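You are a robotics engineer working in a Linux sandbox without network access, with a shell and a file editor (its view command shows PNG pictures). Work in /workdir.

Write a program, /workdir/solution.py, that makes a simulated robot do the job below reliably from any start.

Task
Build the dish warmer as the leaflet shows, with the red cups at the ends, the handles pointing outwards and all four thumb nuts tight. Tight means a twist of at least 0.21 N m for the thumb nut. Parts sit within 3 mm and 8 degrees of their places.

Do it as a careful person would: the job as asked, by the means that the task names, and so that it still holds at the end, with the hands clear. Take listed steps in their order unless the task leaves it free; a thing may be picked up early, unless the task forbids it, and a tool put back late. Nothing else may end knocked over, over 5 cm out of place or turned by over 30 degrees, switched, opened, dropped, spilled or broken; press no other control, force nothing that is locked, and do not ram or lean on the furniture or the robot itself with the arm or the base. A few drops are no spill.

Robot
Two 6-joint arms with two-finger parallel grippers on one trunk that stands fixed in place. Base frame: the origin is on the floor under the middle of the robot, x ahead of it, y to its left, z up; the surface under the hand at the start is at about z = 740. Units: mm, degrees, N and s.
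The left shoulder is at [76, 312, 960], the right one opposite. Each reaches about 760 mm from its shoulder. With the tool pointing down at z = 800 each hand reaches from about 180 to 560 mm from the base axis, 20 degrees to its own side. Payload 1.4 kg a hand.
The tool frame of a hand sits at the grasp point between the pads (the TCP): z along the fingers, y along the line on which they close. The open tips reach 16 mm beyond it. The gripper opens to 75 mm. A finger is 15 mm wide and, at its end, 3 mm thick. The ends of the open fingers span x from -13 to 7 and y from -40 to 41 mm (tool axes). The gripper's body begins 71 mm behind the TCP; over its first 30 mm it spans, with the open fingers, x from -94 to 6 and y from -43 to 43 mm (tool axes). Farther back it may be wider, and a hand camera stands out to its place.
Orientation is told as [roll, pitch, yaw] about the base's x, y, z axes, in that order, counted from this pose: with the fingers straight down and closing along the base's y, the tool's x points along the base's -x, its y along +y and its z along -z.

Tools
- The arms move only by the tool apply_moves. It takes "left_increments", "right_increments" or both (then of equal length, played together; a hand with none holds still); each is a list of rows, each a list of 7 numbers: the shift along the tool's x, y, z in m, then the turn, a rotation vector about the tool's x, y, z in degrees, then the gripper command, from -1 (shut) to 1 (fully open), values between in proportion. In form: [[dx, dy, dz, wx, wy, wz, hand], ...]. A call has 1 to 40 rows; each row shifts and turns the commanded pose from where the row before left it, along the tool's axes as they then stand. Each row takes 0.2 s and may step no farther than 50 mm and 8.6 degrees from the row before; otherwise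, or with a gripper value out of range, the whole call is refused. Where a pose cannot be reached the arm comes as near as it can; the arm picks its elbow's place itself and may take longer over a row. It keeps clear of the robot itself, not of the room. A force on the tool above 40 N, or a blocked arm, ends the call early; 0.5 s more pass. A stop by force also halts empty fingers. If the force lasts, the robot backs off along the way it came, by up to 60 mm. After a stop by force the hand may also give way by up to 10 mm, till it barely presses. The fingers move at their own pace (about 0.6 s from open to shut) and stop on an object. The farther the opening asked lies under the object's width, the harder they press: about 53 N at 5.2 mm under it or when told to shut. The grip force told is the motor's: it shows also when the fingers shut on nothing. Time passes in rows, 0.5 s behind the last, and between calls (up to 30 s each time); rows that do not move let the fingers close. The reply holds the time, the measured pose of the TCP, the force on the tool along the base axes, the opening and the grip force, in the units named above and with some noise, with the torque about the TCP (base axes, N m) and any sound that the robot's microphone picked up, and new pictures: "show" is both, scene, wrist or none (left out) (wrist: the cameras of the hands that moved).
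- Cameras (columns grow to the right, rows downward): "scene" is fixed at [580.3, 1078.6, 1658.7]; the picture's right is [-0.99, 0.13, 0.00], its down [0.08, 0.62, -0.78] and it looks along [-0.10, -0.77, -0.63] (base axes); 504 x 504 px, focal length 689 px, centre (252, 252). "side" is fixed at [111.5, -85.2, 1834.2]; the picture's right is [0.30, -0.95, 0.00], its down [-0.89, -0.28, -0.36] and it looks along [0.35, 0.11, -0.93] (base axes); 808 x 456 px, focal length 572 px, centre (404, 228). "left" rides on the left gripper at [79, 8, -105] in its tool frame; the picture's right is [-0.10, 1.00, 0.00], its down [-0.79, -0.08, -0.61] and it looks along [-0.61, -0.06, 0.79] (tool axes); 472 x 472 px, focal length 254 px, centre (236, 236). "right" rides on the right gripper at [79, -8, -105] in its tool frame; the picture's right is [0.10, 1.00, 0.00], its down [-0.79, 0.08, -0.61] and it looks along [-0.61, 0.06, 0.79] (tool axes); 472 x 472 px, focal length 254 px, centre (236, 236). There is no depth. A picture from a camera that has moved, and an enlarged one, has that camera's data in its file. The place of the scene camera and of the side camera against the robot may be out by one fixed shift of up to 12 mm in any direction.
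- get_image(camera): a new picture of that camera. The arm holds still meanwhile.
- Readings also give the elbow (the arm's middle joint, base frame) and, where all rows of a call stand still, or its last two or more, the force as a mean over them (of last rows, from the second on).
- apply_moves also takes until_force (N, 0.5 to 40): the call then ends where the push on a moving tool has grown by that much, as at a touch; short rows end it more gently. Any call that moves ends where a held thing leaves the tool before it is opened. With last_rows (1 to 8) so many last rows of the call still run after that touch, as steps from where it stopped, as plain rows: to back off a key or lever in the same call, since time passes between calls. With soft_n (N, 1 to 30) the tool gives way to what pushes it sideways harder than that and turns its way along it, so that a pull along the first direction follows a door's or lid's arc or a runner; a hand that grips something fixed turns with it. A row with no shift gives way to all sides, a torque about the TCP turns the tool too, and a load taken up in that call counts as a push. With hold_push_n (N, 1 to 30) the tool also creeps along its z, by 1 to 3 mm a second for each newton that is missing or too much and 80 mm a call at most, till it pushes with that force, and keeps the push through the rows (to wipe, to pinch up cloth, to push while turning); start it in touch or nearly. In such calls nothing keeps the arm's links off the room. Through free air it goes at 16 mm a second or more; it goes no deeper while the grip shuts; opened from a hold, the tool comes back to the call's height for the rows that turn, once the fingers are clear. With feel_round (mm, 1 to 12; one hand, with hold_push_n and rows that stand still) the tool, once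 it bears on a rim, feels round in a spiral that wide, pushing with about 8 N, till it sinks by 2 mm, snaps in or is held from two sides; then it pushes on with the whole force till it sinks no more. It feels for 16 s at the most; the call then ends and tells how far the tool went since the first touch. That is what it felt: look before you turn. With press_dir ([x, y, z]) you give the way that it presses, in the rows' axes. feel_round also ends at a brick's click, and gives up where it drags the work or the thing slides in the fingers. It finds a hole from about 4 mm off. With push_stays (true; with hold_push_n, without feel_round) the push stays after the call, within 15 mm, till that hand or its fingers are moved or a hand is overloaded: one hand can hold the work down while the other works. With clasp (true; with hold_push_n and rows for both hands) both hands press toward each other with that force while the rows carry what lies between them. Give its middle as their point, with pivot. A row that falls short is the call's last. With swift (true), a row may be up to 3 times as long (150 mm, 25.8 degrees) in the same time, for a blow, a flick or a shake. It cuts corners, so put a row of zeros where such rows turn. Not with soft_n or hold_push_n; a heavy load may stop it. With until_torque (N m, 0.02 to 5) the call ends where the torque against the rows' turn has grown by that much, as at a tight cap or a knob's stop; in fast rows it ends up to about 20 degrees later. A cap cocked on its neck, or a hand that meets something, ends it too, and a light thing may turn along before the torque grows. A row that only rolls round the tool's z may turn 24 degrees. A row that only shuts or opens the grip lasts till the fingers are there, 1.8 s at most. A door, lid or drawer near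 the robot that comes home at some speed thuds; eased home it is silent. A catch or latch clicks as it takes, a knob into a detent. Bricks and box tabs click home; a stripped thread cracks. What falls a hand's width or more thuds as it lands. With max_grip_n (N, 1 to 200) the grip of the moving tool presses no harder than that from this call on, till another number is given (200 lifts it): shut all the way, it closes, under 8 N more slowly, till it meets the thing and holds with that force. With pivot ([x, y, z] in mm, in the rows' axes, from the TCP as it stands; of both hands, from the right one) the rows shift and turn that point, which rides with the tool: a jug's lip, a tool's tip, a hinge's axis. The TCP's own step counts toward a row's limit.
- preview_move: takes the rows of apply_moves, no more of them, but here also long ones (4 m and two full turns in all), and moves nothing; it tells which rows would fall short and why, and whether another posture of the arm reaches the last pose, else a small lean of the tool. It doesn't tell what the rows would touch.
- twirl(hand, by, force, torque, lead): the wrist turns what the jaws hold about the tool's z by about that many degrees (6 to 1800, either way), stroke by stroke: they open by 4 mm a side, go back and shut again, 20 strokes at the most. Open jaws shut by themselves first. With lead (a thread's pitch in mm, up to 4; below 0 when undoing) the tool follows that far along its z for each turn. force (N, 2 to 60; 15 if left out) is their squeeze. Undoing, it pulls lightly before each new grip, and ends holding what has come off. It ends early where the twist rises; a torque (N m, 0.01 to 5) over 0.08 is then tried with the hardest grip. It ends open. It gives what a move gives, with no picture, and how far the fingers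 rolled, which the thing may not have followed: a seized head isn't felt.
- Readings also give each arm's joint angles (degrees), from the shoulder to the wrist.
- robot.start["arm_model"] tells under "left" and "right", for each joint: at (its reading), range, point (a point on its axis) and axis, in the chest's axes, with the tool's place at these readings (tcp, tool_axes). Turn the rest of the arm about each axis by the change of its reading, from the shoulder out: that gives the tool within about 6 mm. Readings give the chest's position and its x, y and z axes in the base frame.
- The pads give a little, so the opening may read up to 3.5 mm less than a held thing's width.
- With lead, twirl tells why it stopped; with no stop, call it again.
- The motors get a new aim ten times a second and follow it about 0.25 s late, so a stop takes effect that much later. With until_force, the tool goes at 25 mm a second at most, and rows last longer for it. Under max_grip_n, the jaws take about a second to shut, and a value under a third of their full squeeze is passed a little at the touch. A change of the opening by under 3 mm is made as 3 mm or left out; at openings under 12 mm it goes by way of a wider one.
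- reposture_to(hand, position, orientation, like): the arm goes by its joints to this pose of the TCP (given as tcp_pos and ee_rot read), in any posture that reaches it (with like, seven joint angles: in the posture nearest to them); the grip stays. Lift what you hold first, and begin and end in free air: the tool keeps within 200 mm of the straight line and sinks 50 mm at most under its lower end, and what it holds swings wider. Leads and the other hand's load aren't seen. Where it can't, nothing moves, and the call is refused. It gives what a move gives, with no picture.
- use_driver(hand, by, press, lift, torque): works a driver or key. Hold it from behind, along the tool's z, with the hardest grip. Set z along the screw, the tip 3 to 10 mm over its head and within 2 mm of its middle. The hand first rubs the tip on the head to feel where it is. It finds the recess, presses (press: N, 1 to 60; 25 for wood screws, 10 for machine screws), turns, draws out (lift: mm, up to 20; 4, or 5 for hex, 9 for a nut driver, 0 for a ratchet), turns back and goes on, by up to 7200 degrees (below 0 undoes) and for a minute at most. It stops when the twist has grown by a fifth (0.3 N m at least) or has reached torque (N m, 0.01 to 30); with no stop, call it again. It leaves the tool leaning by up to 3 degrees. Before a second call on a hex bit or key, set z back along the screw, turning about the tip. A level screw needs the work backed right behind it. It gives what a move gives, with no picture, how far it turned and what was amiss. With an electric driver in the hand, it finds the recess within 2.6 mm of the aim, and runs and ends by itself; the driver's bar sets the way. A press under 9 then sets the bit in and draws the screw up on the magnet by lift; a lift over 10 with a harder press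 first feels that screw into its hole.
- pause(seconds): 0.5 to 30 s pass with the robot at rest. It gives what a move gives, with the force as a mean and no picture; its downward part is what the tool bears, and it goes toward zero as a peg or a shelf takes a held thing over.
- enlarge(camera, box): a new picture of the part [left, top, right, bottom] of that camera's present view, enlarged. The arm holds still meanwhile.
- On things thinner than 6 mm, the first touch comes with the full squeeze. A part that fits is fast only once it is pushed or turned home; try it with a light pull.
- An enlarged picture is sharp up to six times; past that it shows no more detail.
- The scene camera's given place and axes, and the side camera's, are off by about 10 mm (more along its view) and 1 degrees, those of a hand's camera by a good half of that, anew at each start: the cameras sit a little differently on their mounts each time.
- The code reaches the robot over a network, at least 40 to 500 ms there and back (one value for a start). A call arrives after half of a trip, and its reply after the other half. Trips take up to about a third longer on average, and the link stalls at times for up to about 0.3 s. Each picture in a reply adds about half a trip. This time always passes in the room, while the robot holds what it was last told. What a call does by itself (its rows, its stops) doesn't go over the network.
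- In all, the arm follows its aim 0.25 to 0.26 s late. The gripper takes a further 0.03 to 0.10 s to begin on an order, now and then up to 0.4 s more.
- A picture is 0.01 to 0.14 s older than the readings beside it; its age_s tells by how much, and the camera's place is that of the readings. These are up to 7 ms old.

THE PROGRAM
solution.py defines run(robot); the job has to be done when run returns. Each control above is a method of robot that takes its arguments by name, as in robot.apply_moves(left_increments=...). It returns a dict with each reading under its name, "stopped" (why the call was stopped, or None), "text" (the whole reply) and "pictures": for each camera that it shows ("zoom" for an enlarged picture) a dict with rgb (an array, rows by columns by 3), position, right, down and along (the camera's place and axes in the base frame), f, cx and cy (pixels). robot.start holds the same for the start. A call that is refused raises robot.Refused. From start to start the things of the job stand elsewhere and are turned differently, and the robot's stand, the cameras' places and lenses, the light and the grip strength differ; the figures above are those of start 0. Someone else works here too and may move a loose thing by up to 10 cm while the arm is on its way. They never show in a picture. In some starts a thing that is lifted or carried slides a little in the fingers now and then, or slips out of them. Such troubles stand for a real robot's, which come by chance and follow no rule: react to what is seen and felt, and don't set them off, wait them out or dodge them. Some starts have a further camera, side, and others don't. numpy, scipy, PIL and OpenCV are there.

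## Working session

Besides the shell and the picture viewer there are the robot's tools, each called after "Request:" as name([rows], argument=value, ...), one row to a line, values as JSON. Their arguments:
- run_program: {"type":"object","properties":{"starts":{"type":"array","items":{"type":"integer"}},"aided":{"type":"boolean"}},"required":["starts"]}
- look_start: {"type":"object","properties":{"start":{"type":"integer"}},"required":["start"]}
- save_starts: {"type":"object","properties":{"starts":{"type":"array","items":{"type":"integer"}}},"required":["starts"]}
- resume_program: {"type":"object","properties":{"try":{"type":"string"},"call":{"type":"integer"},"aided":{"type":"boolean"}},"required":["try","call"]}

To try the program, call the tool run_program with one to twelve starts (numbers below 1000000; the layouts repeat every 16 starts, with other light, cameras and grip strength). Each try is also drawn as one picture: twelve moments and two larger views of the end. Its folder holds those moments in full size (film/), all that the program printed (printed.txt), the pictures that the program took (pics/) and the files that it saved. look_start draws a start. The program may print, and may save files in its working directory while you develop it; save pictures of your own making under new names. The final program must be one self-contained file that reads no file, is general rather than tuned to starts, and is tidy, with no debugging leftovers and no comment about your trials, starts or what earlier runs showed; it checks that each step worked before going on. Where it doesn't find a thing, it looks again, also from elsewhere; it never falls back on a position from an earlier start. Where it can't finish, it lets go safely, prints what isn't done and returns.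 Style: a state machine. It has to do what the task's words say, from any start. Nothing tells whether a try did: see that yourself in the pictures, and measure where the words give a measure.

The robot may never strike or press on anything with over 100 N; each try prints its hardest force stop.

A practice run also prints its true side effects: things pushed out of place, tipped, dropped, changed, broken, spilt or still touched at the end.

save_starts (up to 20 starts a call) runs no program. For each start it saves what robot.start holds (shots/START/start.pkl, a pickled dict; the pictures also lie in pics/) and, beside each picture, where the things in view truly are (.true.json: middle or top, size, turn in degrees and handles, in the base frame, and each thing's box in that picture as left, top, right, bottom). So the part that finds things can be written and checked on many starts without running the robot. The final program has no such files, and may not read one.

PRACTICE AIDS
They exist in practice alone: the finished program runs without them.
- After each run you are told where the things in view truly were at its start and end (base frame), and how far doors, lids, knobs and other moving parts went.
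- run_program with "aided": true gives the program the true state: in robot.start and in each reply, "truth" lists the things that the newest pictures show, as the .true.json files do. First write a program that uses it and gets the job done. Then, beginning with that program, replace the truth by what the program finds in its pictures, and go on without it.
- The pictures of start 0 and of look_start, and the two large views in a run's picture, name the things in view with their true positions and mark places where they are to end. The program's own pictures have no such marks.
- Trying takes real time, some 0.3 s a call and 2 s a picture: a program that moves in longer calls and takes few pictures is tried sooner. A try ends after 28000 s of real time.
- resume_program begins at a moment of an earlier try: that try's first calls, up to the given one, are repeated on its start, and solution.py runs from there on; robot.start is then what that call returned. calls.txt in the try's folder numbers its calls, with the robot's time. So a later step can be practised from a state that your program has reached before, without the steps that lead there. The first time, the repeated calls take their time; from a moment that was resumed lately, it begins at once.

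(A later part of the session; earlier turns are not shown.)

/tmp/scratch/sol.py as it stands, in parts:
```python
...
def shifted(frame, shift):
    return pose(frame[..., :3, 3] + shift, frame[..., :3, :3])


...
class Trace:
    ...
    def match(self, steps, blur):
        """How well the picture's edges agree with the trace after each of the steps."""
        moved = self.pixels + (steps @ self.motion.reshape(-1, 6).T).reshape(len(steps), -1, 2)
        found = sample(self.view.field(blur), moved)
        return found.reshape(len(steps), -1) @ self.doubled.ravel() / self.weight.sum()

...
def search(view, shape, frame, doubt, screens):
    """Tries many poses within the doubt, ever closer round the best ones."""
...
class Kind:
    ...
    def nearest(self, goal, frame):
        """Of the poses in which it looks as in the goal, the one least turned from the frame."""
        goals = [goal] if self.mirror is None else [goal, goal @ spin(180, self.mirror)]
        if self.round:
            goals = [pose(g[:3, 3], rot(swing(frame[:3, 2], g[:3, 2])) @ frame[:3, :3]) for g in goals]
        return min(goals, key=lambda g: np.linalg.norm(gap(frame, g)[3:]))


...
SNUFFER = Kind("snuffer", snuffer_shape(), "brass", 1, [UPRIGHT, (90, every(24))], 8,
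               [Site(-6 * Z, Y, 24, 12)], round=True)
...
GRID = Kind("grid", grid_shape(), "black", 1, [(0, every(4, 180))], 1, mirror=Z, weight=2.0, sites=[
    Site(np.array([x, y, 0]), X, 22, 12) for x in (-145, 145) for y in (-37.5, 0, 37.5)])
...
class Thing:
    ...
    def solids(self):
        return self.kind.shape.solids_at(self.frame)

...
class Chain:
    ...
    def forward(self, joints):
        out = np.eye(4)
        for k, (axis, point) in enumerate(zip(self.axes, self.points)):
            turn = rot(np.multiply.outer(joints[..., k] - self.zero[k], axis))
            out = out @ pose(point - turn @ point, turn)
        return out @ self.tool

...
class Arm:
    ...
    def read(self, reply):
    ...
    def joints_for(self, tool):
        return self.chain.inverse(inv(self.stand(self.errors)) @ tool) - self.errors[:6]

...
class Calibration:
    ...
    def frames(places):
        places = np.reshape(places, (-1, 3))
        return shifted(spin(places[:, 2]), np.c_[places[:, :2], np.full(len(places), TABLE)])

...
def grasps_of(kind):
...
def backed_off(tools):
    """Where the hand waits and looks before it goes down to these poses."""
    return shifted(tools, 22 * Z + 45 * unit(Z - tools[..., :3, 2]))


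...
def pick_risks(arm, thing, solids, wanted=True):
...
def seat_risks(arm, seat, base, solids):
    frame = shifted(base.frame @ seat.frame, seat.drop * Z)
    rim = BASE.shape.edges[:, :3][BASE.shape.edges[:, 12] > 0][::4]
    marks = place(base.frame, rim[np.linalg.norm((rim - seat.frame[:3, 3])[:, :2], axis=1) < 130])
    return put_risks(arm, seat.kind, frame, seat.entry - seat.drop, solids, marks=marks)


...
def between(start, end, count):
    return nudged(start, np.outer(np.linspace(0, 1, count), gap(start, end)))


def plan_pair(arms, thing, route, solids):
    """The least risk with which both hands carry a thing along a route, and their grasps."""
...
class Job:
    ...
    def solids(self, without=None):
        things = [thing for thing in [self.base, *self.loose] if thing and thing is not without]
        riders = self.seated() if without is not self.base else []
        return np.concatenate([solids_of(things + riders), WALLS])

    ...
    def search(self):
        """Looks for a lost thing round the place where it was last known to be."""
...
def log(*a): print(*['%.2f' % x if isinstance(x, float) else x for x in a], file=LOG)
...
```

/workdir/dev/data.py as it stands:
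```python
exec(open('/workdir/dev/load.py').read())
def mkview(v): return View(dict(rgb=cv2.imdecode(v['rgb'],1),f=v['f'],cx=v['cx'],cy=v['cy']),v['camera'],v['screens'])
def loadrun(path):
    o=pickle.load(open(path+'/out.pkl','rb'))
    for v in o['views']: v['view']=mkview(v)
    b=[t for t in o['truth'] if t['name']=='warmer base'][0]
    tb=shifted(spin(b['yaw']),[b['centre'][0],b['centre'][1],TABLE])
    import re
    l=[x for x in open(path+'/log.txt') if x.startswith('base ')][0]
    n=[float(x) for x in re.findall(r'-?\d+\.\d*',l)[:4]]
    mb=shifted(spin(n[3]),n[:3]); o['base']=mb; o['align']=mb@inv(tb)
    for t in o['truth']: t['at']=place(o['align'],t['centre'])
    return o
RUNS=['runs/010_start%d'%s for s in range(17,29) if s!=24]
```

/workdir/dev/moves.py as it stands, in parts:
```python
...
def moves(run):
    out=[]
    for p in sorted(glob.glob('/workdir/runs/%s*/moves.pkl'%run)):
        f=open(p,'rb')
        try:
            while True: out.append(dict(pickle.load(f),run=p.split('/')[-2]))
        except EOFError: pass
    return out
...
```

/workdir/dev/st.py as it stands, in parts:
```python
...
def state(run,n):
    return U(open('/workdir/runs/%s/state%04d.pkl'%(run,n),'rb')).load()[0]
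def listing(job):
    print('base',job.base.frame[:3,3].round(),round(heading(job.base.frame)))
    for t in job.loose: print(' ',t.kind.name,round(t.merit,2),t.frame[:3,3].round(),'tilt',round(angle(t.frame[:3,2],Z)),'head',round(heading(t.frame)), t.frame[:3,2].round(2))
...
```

```bash
cd /workdir; cat > /tmp/a.py <<'EOF'
exec(open('/workdir/dev/st.py').read())
job=state('036_start43',258)
try: job=state('036_start43',263)
except Exception as e: print(e)
for n in (263,268,270):
    job=state('036_start43',n); print(n,[ (t.frame[:3,3].round(),t.frame[:3,2].round(2)) for t in job.loose if t.kind is SNUFFER], job.lost)
job=state('036_start43',268)
t=[t for t in job.loose if t.kind is SNUFFER][0]
arm=job.arms[1]
g=grasps_of(SNUFFER)
pk=pick_risks(arm,t,job.solids(t))
pt=seat_risks(arm,job.todo[0],job.base,job.solids(t))
for k in range(len(g.risks)):
    if np.isfinite(pk[0][k]) or np.isfinite(pt[0][k]): print(k,g.frames[k][:3,2].round(2),g.frames[k][:3,0].round(2),g.frames[k][:3,3].round(1),pk[0][k].round(2),pt[0][k].round(2))
EOF
python3 /tmp/a.py
```

```text
263 [] Thing(kind=Kind(name='snuffer', shape=<__main__.Shape object at 0x7f45fbb1e3f0>, colour='brass', count=1, rests=[(0, [0]), (90, array([  0.,  24.,  48.,  72.,  96., 120., 144., 168., 192., 216., 240., 264., 288., 312., 336.]))], lean=8, sites=[Site(point=array([-0., -0., -6.]), axis=array([0., 1., 0.]), width=24, height=12)], round=True, mirror=None, weight=0.0), frame=array([[   1.  ,    0.02,    0.07,  594.33],
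       [   0.07,    0.  ,   -1.  , -525.04],
       [  -0.02,    1.  ,    0.  ,  752.  ],
       [   0.  ,    0.  ,    0.  ,    1.  ]]), doubt=array([[ 3.94, -1.04, -2.97, -0.18, -0.16, -0.15],
       [-1.04,  1.47,  1.07,  0.19,  0.07,  0.19],
       [-2.97,  1.07,  4.07,  0.14,  0.06,  0.18],
       [-0.18,  0.19,  0.14,  1.32, -3.45,  0.53],
       [-0.16,  0.07,  0.06, -3.45, 57.23, -0.67],
       [-0.15,  0.19,  0.18,  0.53, -0.67,  0.92]]), merit=np.float64(0.7636127221162118))
268 [(array([ 598., -526.,  752.]), array([ 0.08, -1.  ,  0.  ]))] None
270 [] Thing(kind=Kind(name='snuffer', shape=<__main__.Shape object at 0x7f45fbb1e3f0>, colour='brass', count=1, rests=[(0, [0]), (90, array([  0.,  24.,  48.,  72.,  96., 120., 144., 168., 192., 216., 240., 264., 288., 312., 336.]))], lean=8, sites=[Site(point=array([-0., -0., -6.]), axis=array([0., 1., 0.]), width=24, height=12)], round=True, mirror=None, weight=0.0), frame=array([[   1.  ,    0.  ,    0.08,  597.92],
       [   0.08,    0.  ,   -1.  , -525.74],
       [  -0.  ,    1.  ,    0.  ,  752.  ],
       [   0.  ,    0.  ,    0.  ,    1.  ]]), doubt=array([[ 0.71, -0.11, -0.34, -0.02,  0.  ,  0.01],
       [-0.11,  0.65,  0.3 ,  0.08, -0.05,  0.03],
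       [-0.34,  0.3 ,  1.59,  0.02, -0.04,  0.02],
       [-0.02,  0.08,  0.02,  0.59, -4.45,  0.1 ],
       [ 0.  , -0.05, -0.04, -4.45, 61.03, -0.93],
       [ 0.01,  0.03,  0.02,  0.1 , -0.93,  0.19]]), merit=np.float64(0.7519319258625214))
0 [ 0.  0. -1.] [-1.  0.  0.] [ 0.  0. 11.] inf 0.0
1 [ 0.  0. -1.] [-1.  0.  0.] [0.  0.  9.5] inf 0.0
2 [ 0.  0. -1.] [-1.  0.  0.] [0. 0. 8.] inf 0.0
3 [ 0.  0. -1.] [-1.  0.  0.] [0. 0. 6.] inf 0.02
4 [ 0.  0. -1.] [-1.  0.  0.] [0. 0. 4.] inf 0.08
5 [-0.13  0.   -0.99] [-0.99  0.    0.13] [ 1.2  0.  10.9] inf 0.0
6 [-0.13  0.   -0.99] [-0.99  0.    0.13] [1.2 0.  9.4] inf 0.0
7 [-0.13  0.   -0.99] [-0.99  0.    0.13] [1.2 0.  7.9] inf 0.01
8 [-0.13  0.   -0.99] [-0.99  0.    0.13] [1.2 0.  5.9] inf 0.03
9 [-0.13  0.   -0.99] [-0.99  0.    0.13] [1.2 0.  3.9] inf 0.13
10 [-0.26  0.   -0.97] [-0.97  0.    0.26] [ 2.3  0.  10.7] inf 0.01
11 [-0.26  0.   -0.97] [-0.97  0.    0.26] [2.3 0.  9.2] inf 0.01
12 [-0.26  0.   -0.97] [-0.97  0.    0.26] [2.3 0.  7.7] inf 0.01
13 [-0.26  0.   -0.97] [-0.97  0.    0.26] [2.3 0.  5.7] inf 0.05
14 [-0.26  0.   -0.97] [-0.97  0.    0.26] [2.3 0.  3.7] inf 0.2
15 [-0.38  0.   -0.92] [-0.92  0.    0.38] [ 3.4  0.  10.3] inf 0.02
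16 [-0.38  0.   -0.92] [-0.92  0.    0.38] [3.4 0.  8.8] inf 0.02
17 [-0.38  0.   -0.92] [-0.92  0.    0.38] [3.4 0.  7.3] inf 0.03
18 [-0.38  0.   -0.92] [-0.92  0.    0.38] [3.4 0.  5.3] inf 0.09
19 [-0.38  0.   -0.92] [-0.92  0.    0.38] [3.4 0.  3.3] inf 0.29
55 [-0.99  0.   -0.13] [-0.13  0.    0.99] [11.4  0.   3.5] 0.75 inf
56 [-0.99  0.   -0.13] [-0.13  0.    0.99] [11.4  0.   2. ] 0.57 inf
57 [-0.99  0.   -0.13] [-0.13  0.    0.99] [11.4  0.   0.5] 0.47 inf
58 [-0.99  0.   -0.13] [-0.13  0.    0.99] [11.4  0.  -1.5] 0.4 inf
59 [-0.99  0.   -0.13] [-0.13  0.    0.99] [11.4  0.  -3.5] 0.36 inf
60 [-1.  0. -0.] [-0.  0.  1.] [11.5  0.   2. ] 0.57 inf
61 [-1.  0. -0.] [-0.  0.  1.] [11.5  0.   0.5] 0.4 inf
62 [-1.  0. -0.] [-0.  0.  1.] [11.5  0.  -1. ] 0.3 inf
63 [-1.  0. -0.] [-0.  0.  1.] [11.5  0.  -3. ] 0.24 inf
64 [-1.  0. -0.] [-0.  0.  1.] [11.5  0.  -5. ] 0.2 inf
65 [-0.99  0.    0.13] [0.13 0.   0.99] [ 11.4  -0.  -15.5] 0.62 inf
66 [-0.99  0.    0.13] [0.13 0.   0.99] [ 11.4  -0.  -14. ] 0.39 inf
67 [-0.99  0.    0.13] [0.13 0.   0.99] [ 11.4  -0.  -12.5] 0.28 inf
68 [-0.99  0.    0.13] [0.13 0.   0.99] [ 11.4  -0.  -10.5] 0.22 inf
69 [-0.99  0.    0.13] [0.13 0.   0.99] [11.4 -0.  -8.5] 0.2 inf
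70 [-0.97  0.    0.26] [0.26 0.   0.97] [ 11.1  -0.  -17. ] 0.67 inf
71 [-0.97  0.    0.26] [0.26 0.   0.97] [ 11.1  -0.  -15.5] 0.43 inf
72 [-0.97  0.    0.26] [0.26 0.   0.97] [ 11.1  -0.  -14. ] 0.34 inf
73 [-0.97  0.    0.26] [0.26 0.   0.97] [ 11.1  -0.  -12. ] 0.28 inf
74 [-0.97  0.    0.26] [0.26 0.   0.97] [ 11.1  -0.  -10. ] 0.24 inf
79 [-0.92  0.    0.38] [0.38 0.   0.92] [ 10.6  -0.  -11.4] 0.31 inf
155 [0.79 0.   0.61] [ 0.61  0.   -0.79] [ -9.1  -0.  -21. ] 0.72 inf
156 [0.79 0.   0.61] [ 0.61  0.   -0.79] [ -9.1  -0.  -19.5] 0.54 inf
157 [0.79 0.   0.61] [ 0.61  0.   -0.79] [ -9.1  -0.  -18. ] 0.45 inf
158 [0.79 0.   0.61] [ 0.61  0.   -0.79] [ -9.1  -0.  -16. ] 0.39 inf
159 [0.79 0.   0.61] [ 0.61  0.   -0.79] [ -9.1  -0.  -14. ] 0.36 inf
160 [0.87 0.   0.5 ] [ 0.5   0.   -0.87] [-10.   -0.  -19.8] 0.66 inf
161 [0.87 0.   0.5 ] [ 0.5   0.   -0.87] [-10.   -0.  -18.3] 0.48 inf
162 [0.87 0.   0.5 ] [ 0.5   0.   -0.87] [-10.   -0.  -16.8] 0.39 inf
163 [0.87 0.   0.5 ] [ 0.5   0.   -0.87] [-10.   -0.  -14.8] 0.33 inf
164 [0.87 0.   0.5 ] [ 0.5   0.   -0.87] [-10.   -0.  -12.8] 0.3 inf
165 [0.92 0.   0.38] [ 0.38  0.   -0.92] [-10.6  -0.  -18.4] 0.6 inf
166 [0.92 0.   0.38] [ 0.38  0.   -0.92] [-10.6  -0.  -16.9] 0.43 inf
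167 [0.92 0.   0.38] [ 0.38  0.   -0.92] [-10.6  -0.  -15.4] 0.34 inf
168 [0.92 0.   0.38] [ 0.38  0.   -0.92] [-10.6  -0.  -13.4] 0.27 inf
169 [0.92 0.   0.38] [ 0.38  0.   -0.92] [-10.6  -0.  -11.4] 0.25 inf
170 [0.97 0.   0.26] [ 0.26  0.   -0.97] [-11.1  -0.  -17. ] 0.56 inf
171 [0.97 0.   0.26] [ 0.26  0.   -0.97] [-11.1  -0.  -15.5] 0.39 inf
172 [0.97 0.   0.26] [ 0.26  0.   -0.97] [-11.1  -0.  -14. ] 0.3 inf
173 [0.97 0.   0.26] [ 0.26  0.   -0.97] [-11.1  -0.  -12. ] 0.24 inf
174 [0.97 0.   0.26] [ 0.26  0.   -0.97] [-11.1  -0.  -10. ] 0.21 inf
175 [0.99 0.   0.13] [ 0.13  0.   -0.99] [-11.4  -0.  -15.5] 0.59 inf
176 [0.99 0.   0.13] [ 0.13  0.   -0.99] [-11.4  -0.  -14. ] 0.43 inf
177 [0.99 0.   0.13] [ 0.13  0.   -0.99] [-11.4  -0.  -12.5] 0.35 inf
178 [0.99 0.   0.13] [ 0.13  0.   -0.99] [-11.4  -0.  -10.5] 0.3 inf
179 [0.99 0.   0.13] [ 0.13  0.   -0.99] [-11.4  -0.   -8.5] 0.29 inf
210 [ 0.71  0.   -0.71] [-0.71  0.   -0.71] [-8.1  0.  10.1] inf 0.35
211 [ 0.71  0.   -0.71] [-0.71  0.   -0.71] [-8.1  0.   8.6] inf 0.35
212 [ 0.71  0.   -0.71] [-0.71  0.   -0.71] [-8.1  0.   7.1] inf 0.36
213 [ 0.71  0.   -0.71] [-0.71  0.   -0.71] [-8.1  0.   5.1] inf 0.43
214 [ 0.71  0.   -0.71] [-0.71  0.   -0.71] [-8.1  0.   3.1] inf 0.43
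215 [ 0.61  0.   -0.79] [-0.79  0.   -0.61] [-7.   0.  11.1] inf 0.05
216 [ 0.61  0.   -0.79] [-0.79  0.   -0.61] [-7.   0.   9.6] inf 0.07
217 [ 0.61  0.   -0.79] [-0.79  0.   -0.61] [-7.   0.   8.1] inf 0.09
218 [ 0.61  0.   -0.79] [-0.79  0.   -0.61] [-7.   0.   6.1] inf 0.14
219 [ 0.61  0.   -0.79] [-0.79  0.   -0.61] [-7.   0.   4.1] inf 0.2
220 [ 0.5   0.   -0.87] [-0.87  0.   -0.5 ] [-5.8  0.  12. ] inf 0.02
221 [ 0.5   0.   -0.87] [-0.87  0.   -0.5 ] [-5.8  0.  10.5] inf 0.02
222 [ 0.5   0.   -0.87] [-0.87  0.   -0.5 ] [-5.8  0.   9. ] inf 0.02
223 [ 0.5   0.   -0.87] [-0.87  0.   -0.5 ] [-5.8  0.   7. ] inf 0.04
224 [ 0.5   0.   -0.87] [-0.87  0.   -0.5 ] [-5.8  0.   5. ] inf 0.09
225 [ 0.38  0.   -0.92] [-0.92  0.   -0.38] [-3.4  0.  10.3] inf 0.01
226 [ 0.38  0.   -0.92] [-0.92  0.   -0.38] [-3.4  0.   8.8] inf 0.01
227 [ 0.38  0.   -0.92] [-0.92  0.   -0.38] [-3.4  0.   7.3] inf 0.02
228 [ 0.38  0.   -0.92] [-0.92  0.   -0.38] [-3.4  0.   5.3] inf 0.06
229 [ 0.38  0.   -0.92] [-0.92  0.   -0.38] [-3.4  0.   3.3] inf 0.22
230 [ 0.26  0.   -0.97] [-0.97  0.   -0.26] [-2.3  0.  10.7] inf 0.0
231 [ 0.26  0.   -0.97] [-0.97  0.   -0.26] [-2.3  0.   9.2] inf 0.0
232 [ 0.26  0.   -0.97] [-0.97  0.   -0.26] [-2.3  0.   7.7] inf 0.01
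233 [ 0.26  0.   -0.97] [-0.97  0.   -0.26] [-2.3  0.   5.7] inf 0.04
234 [ 0.26  0.   -0.97] [-0.97  0.   -0.26] [-2.3  0.   3.7] inf 0.17
235 [ 0.13  0.   -0.99] [-0.99  0.   -0.13] [-1.2  0.  10.9] inf 0.0
236 [ 0.13  0.   -0.99] [-0.99  0.   -0.13] [-1.2  0.   9.4] inf 0.0
237 [ 0.13  0.   -0.99] [-0.99  0.   -0.13] [-1.2  0.   7.9] inf 0.0
238 [ 0.13  0.   -0.99] [-0.99  0.   -0.13] [-1.2  0.   5.9] inf 0.03
239 [ 0.13  0.   -0.99] [-0.99  0.   -0.13] [-1.2  0.   3.9] inf 0.12
```

```bash
cd /workdir; ls runs/036_start38/film; cat > /tmp/a.py <<'EOF'
exec(open('/workdir/dev/st.py').read())
job=state('036_start38',464); listing(job)
seat, grid = job.todo[0], next(thing for thing in job.loose if thing.kind is GRID)
goal = GRID.nearest(job.base.frame @ seat.frame, grid.frame)
hover = shifted(goal, (seat.entry + 25) * Z)
route = between(shifted(grid.frame, 30 * Z), hover, 6)
route[1:, 2, 3] = np.minimum(route[0, 2, 3] + 45 * np.arange(1, 6), hover[2, 3])
risk, grasps = plan_pair(job.arms, grid, np.concatenate([route, goal[None]]), job.solids(grid))
for arm,g in grasps.items():
    t=grid.frame@g; print(arm.hand,t.round(2),arm.joints_for(t),arm.joints_for(backed_off(t)),arm.joints, arm.chain.limits.T)
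    print(arm.chain.points, arm.chain.zero)
m=[]
f=open('/workdir/runs/036_start38/moves.pkl','rb')
while True:
    try: m.append(pickle.load(f))
    except EOFError: break
for x in m:
    if 464<=x['call']<=474: print(x['call'],x['hand'],x['before'],x['path'][-1],x['joints'])
EOF
python3 /tmp/a.py; sed -n 462,470p runs/036_start38/calls.txt | cut -c1-200
```

```text
00_0s.png
01_25s.png
02_69s.png
03_92s.png
04_147s.png
05_212s.png
06_270s.png
07_375s.png
08_469s.png
09_590s.png
10_811s.png
11_879s.png
base [331.  -6. 740.] -91
  thumb nut 0.87 [ 457. -263.  755.] tilt 0 head 0 [0. 0. 1.]
  thumb nut 0.85 [ 454. -384.  755.] tilt 0 head 0 [0. 0. 1.]
  handle 0.83 [ 564. -256.  753.] tilt 0 head -92 [-0.  0.  1.]
  thumb nut 0.83 [ 472. -473.  755.] tilt 0 head 0 [-0. -0.  1.]
  handle 0.83 [ 561. -349.  753.] tilt 0 head -92 [-0.  0.  1.]
  thumb nut 0.81 [ 457. -323.  755.] tilt 0 head 0 [0. 0. 1.]
  grid 0.8 [643. -43. 746.] tilt 0 head 89 [ 0. -0.  1.]
  board 0.76 [ 529. -356.  748.] tilt 0 head -2 [-0.  0.  1.]
  board 0.7 [515. 299. 748.] tilt 0 head 2 [-0.  0.  1.]
left [[ -0.87   0.02   0.5  677.57]
 [  0.02   1.    -0.01 101.32]
 [ -0.5    0.    -0.87 758.96]
 [  0.     0.     0.     1.  ]] [ 21.    82.35  21.38  42.92  99.02 -16.76] [ 21.32  75.42  21.38  49.9   99.18 -17.04] [-27.86   0.21 101.52  74.06  90.59  18.62] [[-148.  -88.    2.  -88.    2. -118.]
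 [ 173.  118.  175.   88.  178.  118.]]
[[  60.1  300.   919.1]
 [  77.5  309.9  960. ]
 [  99.7  322.5 1222.8]
 [ 318.8  447.  1234.7]
 [ 352.4  466.1 1160.2]
 [ 317.6  446.6 1125.4]] [-29.61   5.56  95.5   79.57  90.47  28.74]
right [[  -0.92    0.02    0.38  598.38]
 [   0.02    1.     -0.01 -186.97]
 [  -0.38    0.     -0.92  760.81]
 [   0.      0.      0.      1.  ]] [10.32 65.03 55.1  39.23 92.83 14.5 ] [10.49 57.58 54.16 47.63 92.89 14.65] [ 32.94  11.01 108.34  61.29  87.17 -10.98] [[-148.  -88.    2.  -88.    2. -118.]
 [ 173.  118.  175.   88.  178.  118.]]
[[  60.1 -300.   919.1]
 [  77.9 -290.9  960. ]
 [ 115.7 -271.6 1220.6]
 [ 337.7 -158.2 1258.6]
 [ 372.9 -140.3 1184.6]
 [ 337.5 -157.9 1149.3]] [27.05  9.24 85.85 84.92 89.33 26.28]
465 right [ 32.94  11.01 108.34  61.29  87.17 -10.98] [-31.37   1.88 100.55  78.95  88.25 -17.64] [-31.64   2.34 100.22  78.98  88.82 -18.04]
466 left [-27.86   0.21 101.54  74.15  90.62  18.62] [ 21.32  75.42  21.38  49.9   99.18 -17.04] [ 21.66  75.27  20.28  48.42  99.23 -17.09]
470 left [ 21.81  72.92  30.99  44.16  99.33 -16.89] [ 22.16  68.61  21.38  58.14  99.5  -17.21] [ 22.06  63.22  28.29  53.17  99.45 -16.99]
473 right [-24.78  12.4   91.8   74.08  89.9  -13.08] [-31.37   1.88 100.55  78.95  88.25 -17.64] [-31.32   1.35 100.35  79.12  88.06 -17.83]
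462 799.6 s apply_moves
463 802.6 s apply_moves
464 802.6 s enlarge
465 805.8 s apply_moves
466 809.9 s apply_moves
467 811.4 s apply_moves
468 812.2 s apply_moves
469 813.3 s apply_moves
470 815.9 s apply_moves
```

View /workdir/runs/036_start38/film/10_811s.png

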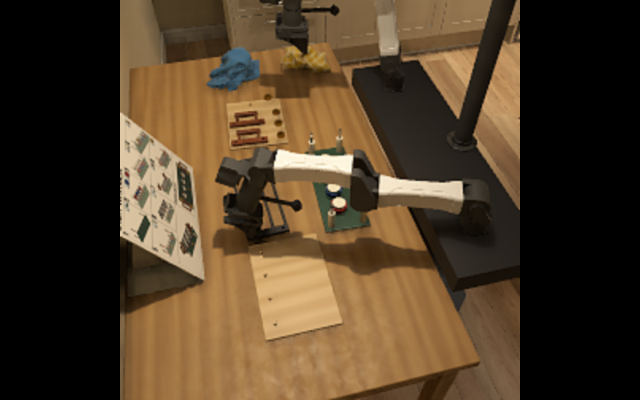

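```bash
cd /workdir; cat > /tmp/a.py <<'EOF'
import glob,pickle,re,numpy as np
rows=[]
for d in sorted(glob.glob('/workdir/runs/03[2-6]_*')):
    try: f=open(d+'/moves.pkl','rb')
    except: continue
    m=[]
    while True:
        try: m.append(pickle.load(f))
        except Exception: break
    L=[l for l in open(d+'/log.txt') if re.match(r'\s+(left|right) \d+ (free|touch) miss',l)]
    if len(L)!=len(m): print(d,len(L),len(m)); continue
    for x,l in zip(m,L):
        F=eval(re.search(r'F (\[.*?\])',l).group(1)); miss=np.array(re.search(r'miss \[(.*?)\]',l).group(1).split(),float)
        rows.append((x['joints'][2],np.linalg.norm(F),np.linalg.norm(miss[:3]),x['free'],d[-11:],x['call']))
e=np.array([r[0] for r in rows]);F=np.array([r[1] for r in rows]);M=np.array([r[2] for r in rows]);fr=np.array([r[3] for r in rows])
for a,b in ((0,23),(23,27),(27,31),(31,35),(35,40),(40,50),(50,70),(70,100),(100,150)):
    k=(e>=a)&(e<b)
    if k.any(): print(a,b,k.sum(),'F',np.percentile(F[k],[50,90,100]).round(1),'miss',np.percentile(M[k],[50,90,100]).round(1))
for r in rows:
    if r[0]<33: print(r)
EOF
python3 /tmp/a.py
```

```text
0 23 5 F [3.1 7.4 8.5] miss [13.9 16.9 18.4]
23 27 5 F [ 8.9 11.7 12.4] miss [10.9 34.5 43.2]
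27 31 16 F [ 9.8 12.7 14.6] miss [ 6.1 21.8 45.1]
31 35 10 F [10.8 13.9 14. ] miss [ 4.8  6.5 15.6]
35 40 18 F [12.8 14.2 15.2] miss [ 4.1  8.6 34.4]
40 50 88 F [10.6 14.1 15. ] miss [ 3.7  6.5 13.7]
50 70 299 F [ 6.1 11.9 20.8] miss [ 3.1  5.9 33.1]
70 100 617 F [ 5.6  9.  18.9] miss [ 2.7  5.5 16.3]
100 150 1568 F [ 5.7  7.3 36.1] miss [ 2.6  4.8 65.6]
(np.float64(31.666819404309138), np.float64(13.569819453478368), np.float64(1.6462381358722074), True, '032_start19', 493)
(np.float64(27.644972184156984), np.float64(12.822636234409835), np.float64(2.5984803251131225), True, '032_start19', 500)
(np.float64(31.13883707150876), np.float64(12.156479753612885), np.float64(5.111741386259676), False, '035_start19', 629)
(np.float64(20.550912530453417), np.float64(2.7964262908219126), np.float64(5.992712240713716), True, '035_start19', 632)
(np.float64(20.055638614126508), np.float64(3.0903074280724887), np.float64(5.993705031113894), True, '036_start37', 388)
(np.float64(28.128148344574498), np.float64(6.024948132556828), np.float64(0.931074647920348), False, '036_start37', 389)
(np.float64(22.699820076968365), np.float64(2.004993765576342), np.float64(13.94994265221187), False, '036_start37', 390)
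(np.float64(29.98978416445655), np.float64(5.1788029504896205), np.float64(5.5625174157030735), False, '036_start37', 391)
(np.float64(28.847209157021013), np.float64(5.8702640485756685), np.float64(6.0634396179066545), False, '036_start37', 393)
(np.float64(30.586397879840206), np.float64(11.182575731914362), np.float64(6.876670706090266), False, '036_start37', 394)
(np.float64(29.43919175734834), np.float64(11.227644454648534), np.float64(6.0365801576720575), True, '036_start37', 450)
(np.float64(26.842754490211803), np.float64(12.437845472588894), np.float64(2.014398173152468), True, '036_start37', 461)
(np.float64(32.549774962093466), np.float64(8.411896337925237), np.float64(15.582823877590352), True, '036_start38', 25)
(np.float64(20.27856363527752), np.float64(8.49352694703443), np.float64(14.695693246662438), True, '036_start38', 466)
(np.float64(28.292781935374762), np.float64(3.3045423283716615), np.float64(21.777561847002065), False, '036_start38', 470)
(np.float64(29.89896291655117), np.float64(8.729833904490967), np.float64(21.842119860489735), False, '036_start38', 477)
(np.float64(25.283591359464538), np.float64(2.1118712081942874), np.float64(43.15640045230835), False, '036_start38', 483)
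(np.float64(25.944178966417667), np.float64(10.654576481493763), np.float64(21.560892838655825), False, '036_start38', 492)
(np.float64(26.709222991942227), np.float64(3.726929030716845), np.float64(10.922225048038518), False, '036_start38', 498)
(np.float64(27.479760952114816), np.float64(10.951255635770723), np.float64(45.1059652374273), False, '036_start38', 504)
(np.float64(30.65474510992283), np.float64(14.593491700069588), np.float64(13.98127676573209), False, '036_start38', 513)
(np.float64(29.371047885880984), np.float64(5.142956348249516), np.float64(5.148106448005907), True, '036_start39', 23)
(np.float64(29.314489652766156), np.float64(11.141813137905338), np.float64(12.950853253743553), True, '036_start40', 259)
(np.float64(30.86467988361673), np.float64(1.8788294228055937), np.float64(4.094691685585131), True, '036_start40', 352)
(np.float64(30.211374339403847), np.float64(4.195235392680606), np.float64(11.797957450338597), False, '036_start40', 685)
(np.float64(20.029976832022385), np.float64(5.734980383575867), np.float64(18.449265568038204), True, '036_start40', 691)
(np.float64(26.570849828742553), np.float64(8.940917178902845), np.float64(10.020159679366392), True, '036_start42', 23)
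(np.float64(30.9913355535152), np.float64(12.605554331325537), np.float64(2.8979475495598606), True, '036_start43', 267)
(np.float64(29.917227975173347), np.float64(12.207374820165063), np.float64(4.777666794576616), True, '036_start43', 277)
```

```bash
cd /workdir; for d in runs/*_start*; do s=${d##*start}; n=$(ls $d | grep -c '^state'); [ $n -gt 0 ] && echo "$d layout $((s%16)) $(grep -m1 -A0 '== CHOOSE' $d/log.txt | cut -c1-30) found $(grep -c '  found' $d/log.txt)"; done; cat dev/t_plan.py | head -60; ls shots | head -40
```

```text
runs/012_start21 layout 5 == CHOOSE call 64 t 117.80 cpu found 22
runs/013_start21 layout 5 == CHOOSE call 64 t 0 cpu 0.42 found 0
runs/015_start21 layout 5 == CHOOSE call 64 t 0 cpu 0.42 found 0
runs/016_start21 layout 5 == CHOOSE call 125 t 0 cpu 0.4 found 0
runs/017_start21 layout 5 == CHOOSE call 165 t 0 cpu 0.3 found 0
runs/018_start21 layout 5 == CHOOSE call 186 t 0 cpu 0.3 found 0
runs/019_start21 layout 5 == CHOOSE call 186 t 0 cpu 0.3 found 0
runs/020_start21 layout 5 == CHOOSE call 232 t 0 cpu 0.4 found 0
runs/021_start21 layout 5 == CHOOSE call 276 t 0 cpu 0.3 found 0
runs/022_start21 layout 5 == CHOOSE call 301 t 537.80 cp found 0
runs/023_start21 layout 5 == CHOOSE call 377 t 0 cpu 0.5 found 0
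runs/024_start0 layout 0 == CHOOSE call 64 t 99.10 cpu  found 32
runs/024_start17 layout 1 == CHOOSE call 83 t 134.90 cpu found 23
runs/024_start21 layout 5 == CHOOSE call 64 t 114.30 cpu found 24
runs/025_start21 layout 5 == CHOOSE call 64 t 114.00 cpu found 22
runs/026_start21 layout 5 == CHOOSE call 64 t 0 cpu 0.42 found 0
runs/027_start13 layout 13 == CHOOSE call 96 t 172.20 cpu found 23
runs/027_start14 layout 14 == CHOOSE call 85 t 153.00 cpu found 23
runs/028_start14 layout 14 == CHOOSE call 66 t 105.80 cpu found 23
runs/028_start15 layout 15 == CHOOSE call 64 t 94.30 cpu  found 22
runs/029_start15 layout 15  found 0
runs/030_start15 layout 15  found 0
runs/031_start15 layout 15 == CHOOSE call 64 t 94.50 cpu  found 22
runs/031_start19 layout 3 == CHOOSE call 83 t 150.90 cpu found 23
runs/032_start19 layout 3 == CHOOSE call 450 t 820.10 cp found 0
runs/033_start19 layout 3 == CHOOSE call 514 t 0 cpu 0.4 found 0
runs/034_start19 layout 3 == CHOOSE call 732 t 1369.60 c found 0
runs/035_start19 layout 3 == CHOOSE call 610 t 1141.60 c found 0
runs/036_start37 layout 5 == CHOOSE call 64 t 112.40 cpu found 22
runs/036_start38 layout 6 == CHOOSE call 83 t 139.10 cpu found 25
runs/036_start39 layout 7 == CHOOSE call 64 t 98.60 cpu  found 22
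runs/036_start40 layout 8 == CHOOSE call 23 t 31.70 cpu  found 47
runs/036_start42 layout 10 == CHOOSE call 64 t 117.50 cpu found 22
runs/036_start43 layout 11 == CHOOSE call 83 t 145.70 cpu found 23
exec(open('/workdir/dev/data.py').read())
import sys
K=PARTS+BOARDS
WALLS=np.array([hull(corners((-200,-400,0),(125,400,1400))),hull(corners((750,-330,0),(900,330,1000)))])
def desc(arm,T): return 'lean %.0f q6 %.0f'%(angle(T[:3,2],-Z),arm.joints_for(T)[5])
for i in map(int,sys.argv[1:]):
    o=loadrun(RUNS[i]); st=pickle.load(open('shots/%d/start.pkl'%(int(RUNS[i][-2:])%16),'rb')); arms=[Arm(h,st) for h in HANDS]
    things=[Thing(K[a],b,None,c) for a,b,c in pickle.load(open('/tmp/found%d.pkl'%i,'rb')) if c>.585 or a==7]; base=Thing(BASE,o['base'])
    t=time.time()
    goals=[(shifted(spin(h),[x,y,TABLE]),abs(x-320)/400+abs(y)/300) for h in (-90,90) for x in range(270,351,10) for y in range(-40,41,10)]
    risk,holds,route=plan_shift(arms,base,goals,np.concatenate([solids_of(things),WALLS]))
    print(RUNS[i],'base',base.frame[:2,3],'%.0f'%heading(base.frame),'risk %.2f'%risk,route[-1][:2,3],'%.0f'%heading(route[-1]),'h',route[0][2,3]-740,[desc(a,base.frame@g) for a,g in holds.items()],'%.1fs'%(time.time()-t))
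    base.frame=route[-1]; filled=[]; s=''
    def without(x): return np.concatenate([solids_of([t for t in things+filled+[base] if t is not x]),WALLS])
    for seat in seats():
        t=time.time(); cand=[x for x in things if x.kind is seat.kind]
        if not cand: continue
        if seat.kind is GRID:
            g=cand[0]; goal=GRID.nearest(base.frame@seat.frame,g.frame); route=np.array([shifted(g.frame,30*Z),shifted(goal,60*Z),goal])
            r,h=plan_pair(arms,g,route,without(g)); s+=' GRID %s %.2f %s;'%(g.frame[:2,3].round(),r,[(desc(a,g.frame@x),x[:2,3].round()) for a,x in h.items()] if h else ''); th=g
        else:
          for k in range(3):
            p=plan_part(arms,cand,seat,base,without); th=p.thing
            s+=' %s %s %.2f %.0f/%.0f%s (%.0fs);'%(seat.kind.name[:3],p.arm.hand[0],p.risk,angle(p.pick[:3,2],-Z),angle(p.put[:3,2],-Z),'' if p.direct else ' relay',time.time()-t)
            if p.direct: break
            th.frame=p.put@inv(p.pick)@th.frame
        things.remove(th); filled.append(Thing(seat.kind,base.frame@seat.frame))
    print(s,flush=True)
0
1
10
11
12
13
14
15
2
3
4
5
6
7
8
9
```

```bash
cd /workdir; head -30 runs/036_start40/log.txt | cut -c1-220; head -24 runs/036_start40/text.txt | cut -c1-400; cat > /tmp/a.py <<'EOF'
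exec(open('/workdir/dev/st.py').read())
job=state('036_start40',23)
m=[]
f=open('/workdir/runs/036_start40/moves.pkl','rb')
while True:
    try: m.append(pickle.load(f))
    except EOFError: break
for x in m:
    if x['call']<=24:
        arm=job.rig.arms[x['hand']]
        print(x['call'],x['hand'],x['path'][-1],x['joints'],arm.chain.forward(x['joints'])[:3,3], arm.chain.forward(x['joints'])[:3,2], arm.chain.forward(x['joints'])[:3,0])
EOF
python3 /tmp/a.py
```

```text
== CALIBRATE call 0 t 0 cpu 0.34
    left 2 free miss [ 1.7  -1.    2.3  -0.3  -0.05 -0.1 ] lead [-0.44 -1.28  1.55 -1.4  -0.59 -0.7 ] F [5.0, 1.7, 3.9] w 75.00
fingers 0.95 [ 1.11 -3.59 -0.94]
fingers 0.97 [ 1.43 -3.54 -1.67]
    right 7 free miss [-1.   -4.   -0.7  -0.47  0.19 -0.3 ] lead [ 0.32 -1.16  0.72 -0.52  0.37 -0.54] F [5.7, -2.5, 3.2] w 75.00
fingers 0.96 [-1.5   5.9  -6.58]
fingers 0.96 [-1.37  5.85 -6.85]
    left 7 free miss [ 0.9   0.5  -0.8  -0.44  0.24 -0.3 ] lead [ 0.65  0.76 -1.12 -0.68 -0.24 -1.4 ] F [-5.6, 2.9, -4.8] w 0.00
find base [(0.71, np.float64(0.99)), (0.47, np.float64(0.93)), (0.52, np.float64(0.98)), (0.46, np.float64(0.98)), (0.52, np.float64(0.98)), (0.72, np.float64(0.99))] #0
    left 18 free miss [-1.2   0.88 -1.57  0.48 -0.07 -0.07] lead [-0.28  1.14  0.48 -1.   -1.24 -1.16] F [1.4, -0.7, 3.0] w 0.00
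  sight 1 sup 0.85 seen 0.88 [12.   -0.61  6.37  0.12 -0.28  0.76]
    left 7 free miss [ 0.92 -1.98  2.9  -0.15 -0.27 -0.32] lead [ 0.19  0.87 -0.27  0.43  0.9   0.5 ] F [-5.4, 6.2, -3.2] w 0.00
  sight 1 sup 0.86 seen 0.90 [-0.72 -2.29  3.43 -0.48 -0.39  0.01]
    left 8 free miss [ 6.67  3.38 11.46 -0.27 -2.41  0.6 ] lead [ 0.25  2.33 -0.54  1.54 -1.28  0.9 ] F [-0.8, 0.2, 2.9] w 0.00
  sight 1 sup 0.84 seen 0.86 [-11.98   0.89  -5.98   0.42   1.85  -0.35]
    left 15 free miss [ 3.39 -6.57 33.59 -3.93 -2.93 -0.1 ] lead [ 0.16  1.22 -0.45  0.25  0.85  0.85] F [-7.9, 11.0, -4.1] w 0.00
SETBACK an arm has not got where it was sent
== RECOVER call 21 t 30.20 cpu 2.31
== CHOOSE call 23 t 31.70 cpu 2.31
== SHIFT call 23 t 31.70 cpu 2.32
  haul 0.13 [350.   0. 740.] -90.00 height 8.00
    left 5 free miss [ 2.62  2.89 -1.91  0.05  0.29  0.42] lead [ 0.27 -2.36  1.08 -0.95 -0.71  0.75] F [9.2, -6.5, 1.0] w 22.10
    right 8 free miss [ 1.71  5.26 -1.31  0.37 -0.19  0.32] lead [-0.26  0.88 -0.91 -0.45 -0.56  0.53] F [-10.7, -0.3, -2.5] w 22.10
    track base sup 0.84 seen 0.89 [ 2.03 -1.15  4.27 -0.51 -0.23 -0.02] #1
    track base sup 0.77 seen 0.49 [-8.99 -3.96 -4.05 -2.18 -3.3   2.93] #2
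    left 4 free miss [ 1.93  1.14  0.42  0.12 -0.03  0.35] lead [ 0.44  0.95  1.31 -1.14  0.73 -0.69] F [1.3, -0.1, 2.1] w 22.10
    right 4 free miss [ 0.83 -0.81 -2.46 -0.06  0.05 -0.02] lead [ 0.32  0.77  0.81 -0.54  0.83 -0.72] F [0.9, -0.3, 2.6] w 22.10
    left 2 touch miss [ 0.99  0.74 -0.07 -0.09  0.15  0.07] lead [ 0.43  1.05  1.01 -0.97 -0.68  0.72] F [2.0, 0.0, 2.9] w 22.10
    right 2 touch miss [ 1.33  0.09  2.14  0.01 -0.35 -0.05] lead [ 0.23  1.35  0.86 -0.75 -0.02 -0.06] F [1.1, 0.1, 2.6] w 22.10
    left 1 touch miss [ 1.51  1.78 -0.72 -0.15 -0.07  0.19] lead [ 0.54 -1.87  0.36 -0.38  0.98 -0.88] F [9.0, -5.8, -0.9] w 22.10
1 reposture_to []
2 apply_moves ["left joints allow a turn about the tool's z of: [100.0, -140.0]"]
3 apply_moves ["left joints allow a turn about the tool's z of: [100.0, -140.0]"]
5 apply_moves ["left joints allow a turn about the tool's z of: [100.0, -140.0]"]
7 reposture_to []
8 apply_moves ["right joints allow a turn about the tool's z of: [150.0, -100.0]"]
9 apply_moves ["right joints allow a turn about the tool's z of: [150.0, -100.0]"]
11 apply_moves ["right joints allow a turn about the tool's z of: [150.0, -100.0]"]
13 apply_moves ["left joints allow a turn about the tool's z of: [100.0, -140.0]"]
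15 apply_moves ["left joints allow a turn about the tool's z of: [240.0, 0.0]"]
17 apply_moves ["left joints allow a turn about the tool's z of: [230.0, -10.0]"]
19 apply_moves ["left joints allow a turn about the tool's z of: [20.0, -20.0]"]
21 apply_moves ["left joints allow a turn about the tool's z of: [160.0, -80.0]"]
22 reposture_to []
23 reposture_to []
24 apply_moves ["left joints allow a turn about the tool's z of: [110.0, -120.0]"]
25 apply_moves ["right joints allow a turn about the tool's z of: [140.0, -100.0]"]
28 apply_moves ["left joints allow a turn about the tool's z of: [120.0, -120.0]", "right joints allow a turn about the tool's z of: [140.0, -100.0]"]
29 apply_moves ["left joints allow a turn about the tool's z of: [110.0, -120.0]", "right joints allow a turn about the tool's z of: [140.0, -100.0]"]
30 apply_moves ["left joints allow a turn about the tool's z of: [120.0, -120.0]", "right joints allow a turn about the tool's z of: [140.0, -100.0]"]
31 apply_moves ["left joints allow a turn about the tool's z of: [120.0, -120.0]", "right joints allow a turn about the tool's z of: [140.0, -100.0]"]
32 apply_moves ["left joints allow a turn about the tool's z of: [110.0, -120.0]", "right joints allow a turn about the tool's z of: [140.0, -100.0]"]
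33 apply_moves ["left joints allow a turn about the tool's z of: [110.0, -120.0]", "right joints allow a turn about the tool's z of: [140.0, -100.0]"]
34 apply_moves ["left joints allow a turn about the tool's z of: [110.0, -130.0]", "right joints allow a turn about the tool's z of: [110.0, -120.0]"]
2 left [-29.52   1.61 100.72  77.67  90.    19.52] [-29.33   1.92  99.88  78.31  89.71  19.42] [261.7 429.  992.3] [ 0.   -0.01 -1.  ] [-0.99 -0.17  0.  ]
8 right [-29.48   1.59 100.73  77.67  90.   -19.48] [-30.04   1.78 100.72  77.42  90.5  -19.74] [ 259.04 -434.01  989.3 ] [-0.   -0.01 -1.  ] [-0.98  0.18  0.  ]
13 left [25.3   7.66 84.08 76.65 86.97 14.39] [24.88  7.79 84.1  76.55 86.34 15.  ] [ 340.9  170.5 1029.2] [ 0.15 -0.14 -0.98] [-0.75  0.63 -0.21]
15 left [  20.99   19.55  117.12   15.09   55.16 -111.1 ] [  21.03   19.42  117.34   15.33   55.54 -110.74] [407.1  29.3 913.1] [ 0.16 -0.67 -0.73] [-0.22 -0.74  0.63]
17 left [  50.06   28.49   80.93   50.26   98.89 -104.38] [  50.11   28.69   80.11   50.54   98.87 -104.08] [364.41 -90.09 944.2 ] [ 0.34 -0.17 -0.92] [-0.56 -0.83 -0.05]
19 left [ 15.96  58.05  44.41  77.66  47.25 -96.78] [ 15.47  56.99  43.85  76.82  47.66 -96.88] [508.7   26.03 949.71] [-0.15 -0.66 -0.74] [-0.11 -0.73  0.67]
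21 left [ 53.24  54.66  38.24  73.18 104.26 -40.02] [ 53.32  51.44  37.59  72.16 104.28 -40.07] [ 379.52 -106.28  948.8 ] [ 0.38 -0.1  -0.92] [-0.9   0.17 -0.4 ]
24 left [36.75 47.22 55.92 68.35 89.07  3.96] [36.24 47.69 55.54 68.53 88.91  4.01] [429.82  28.83 896.1 ] [ 0.1  -0.1  -0.99] [-0.75  0.64 -0.14]
```

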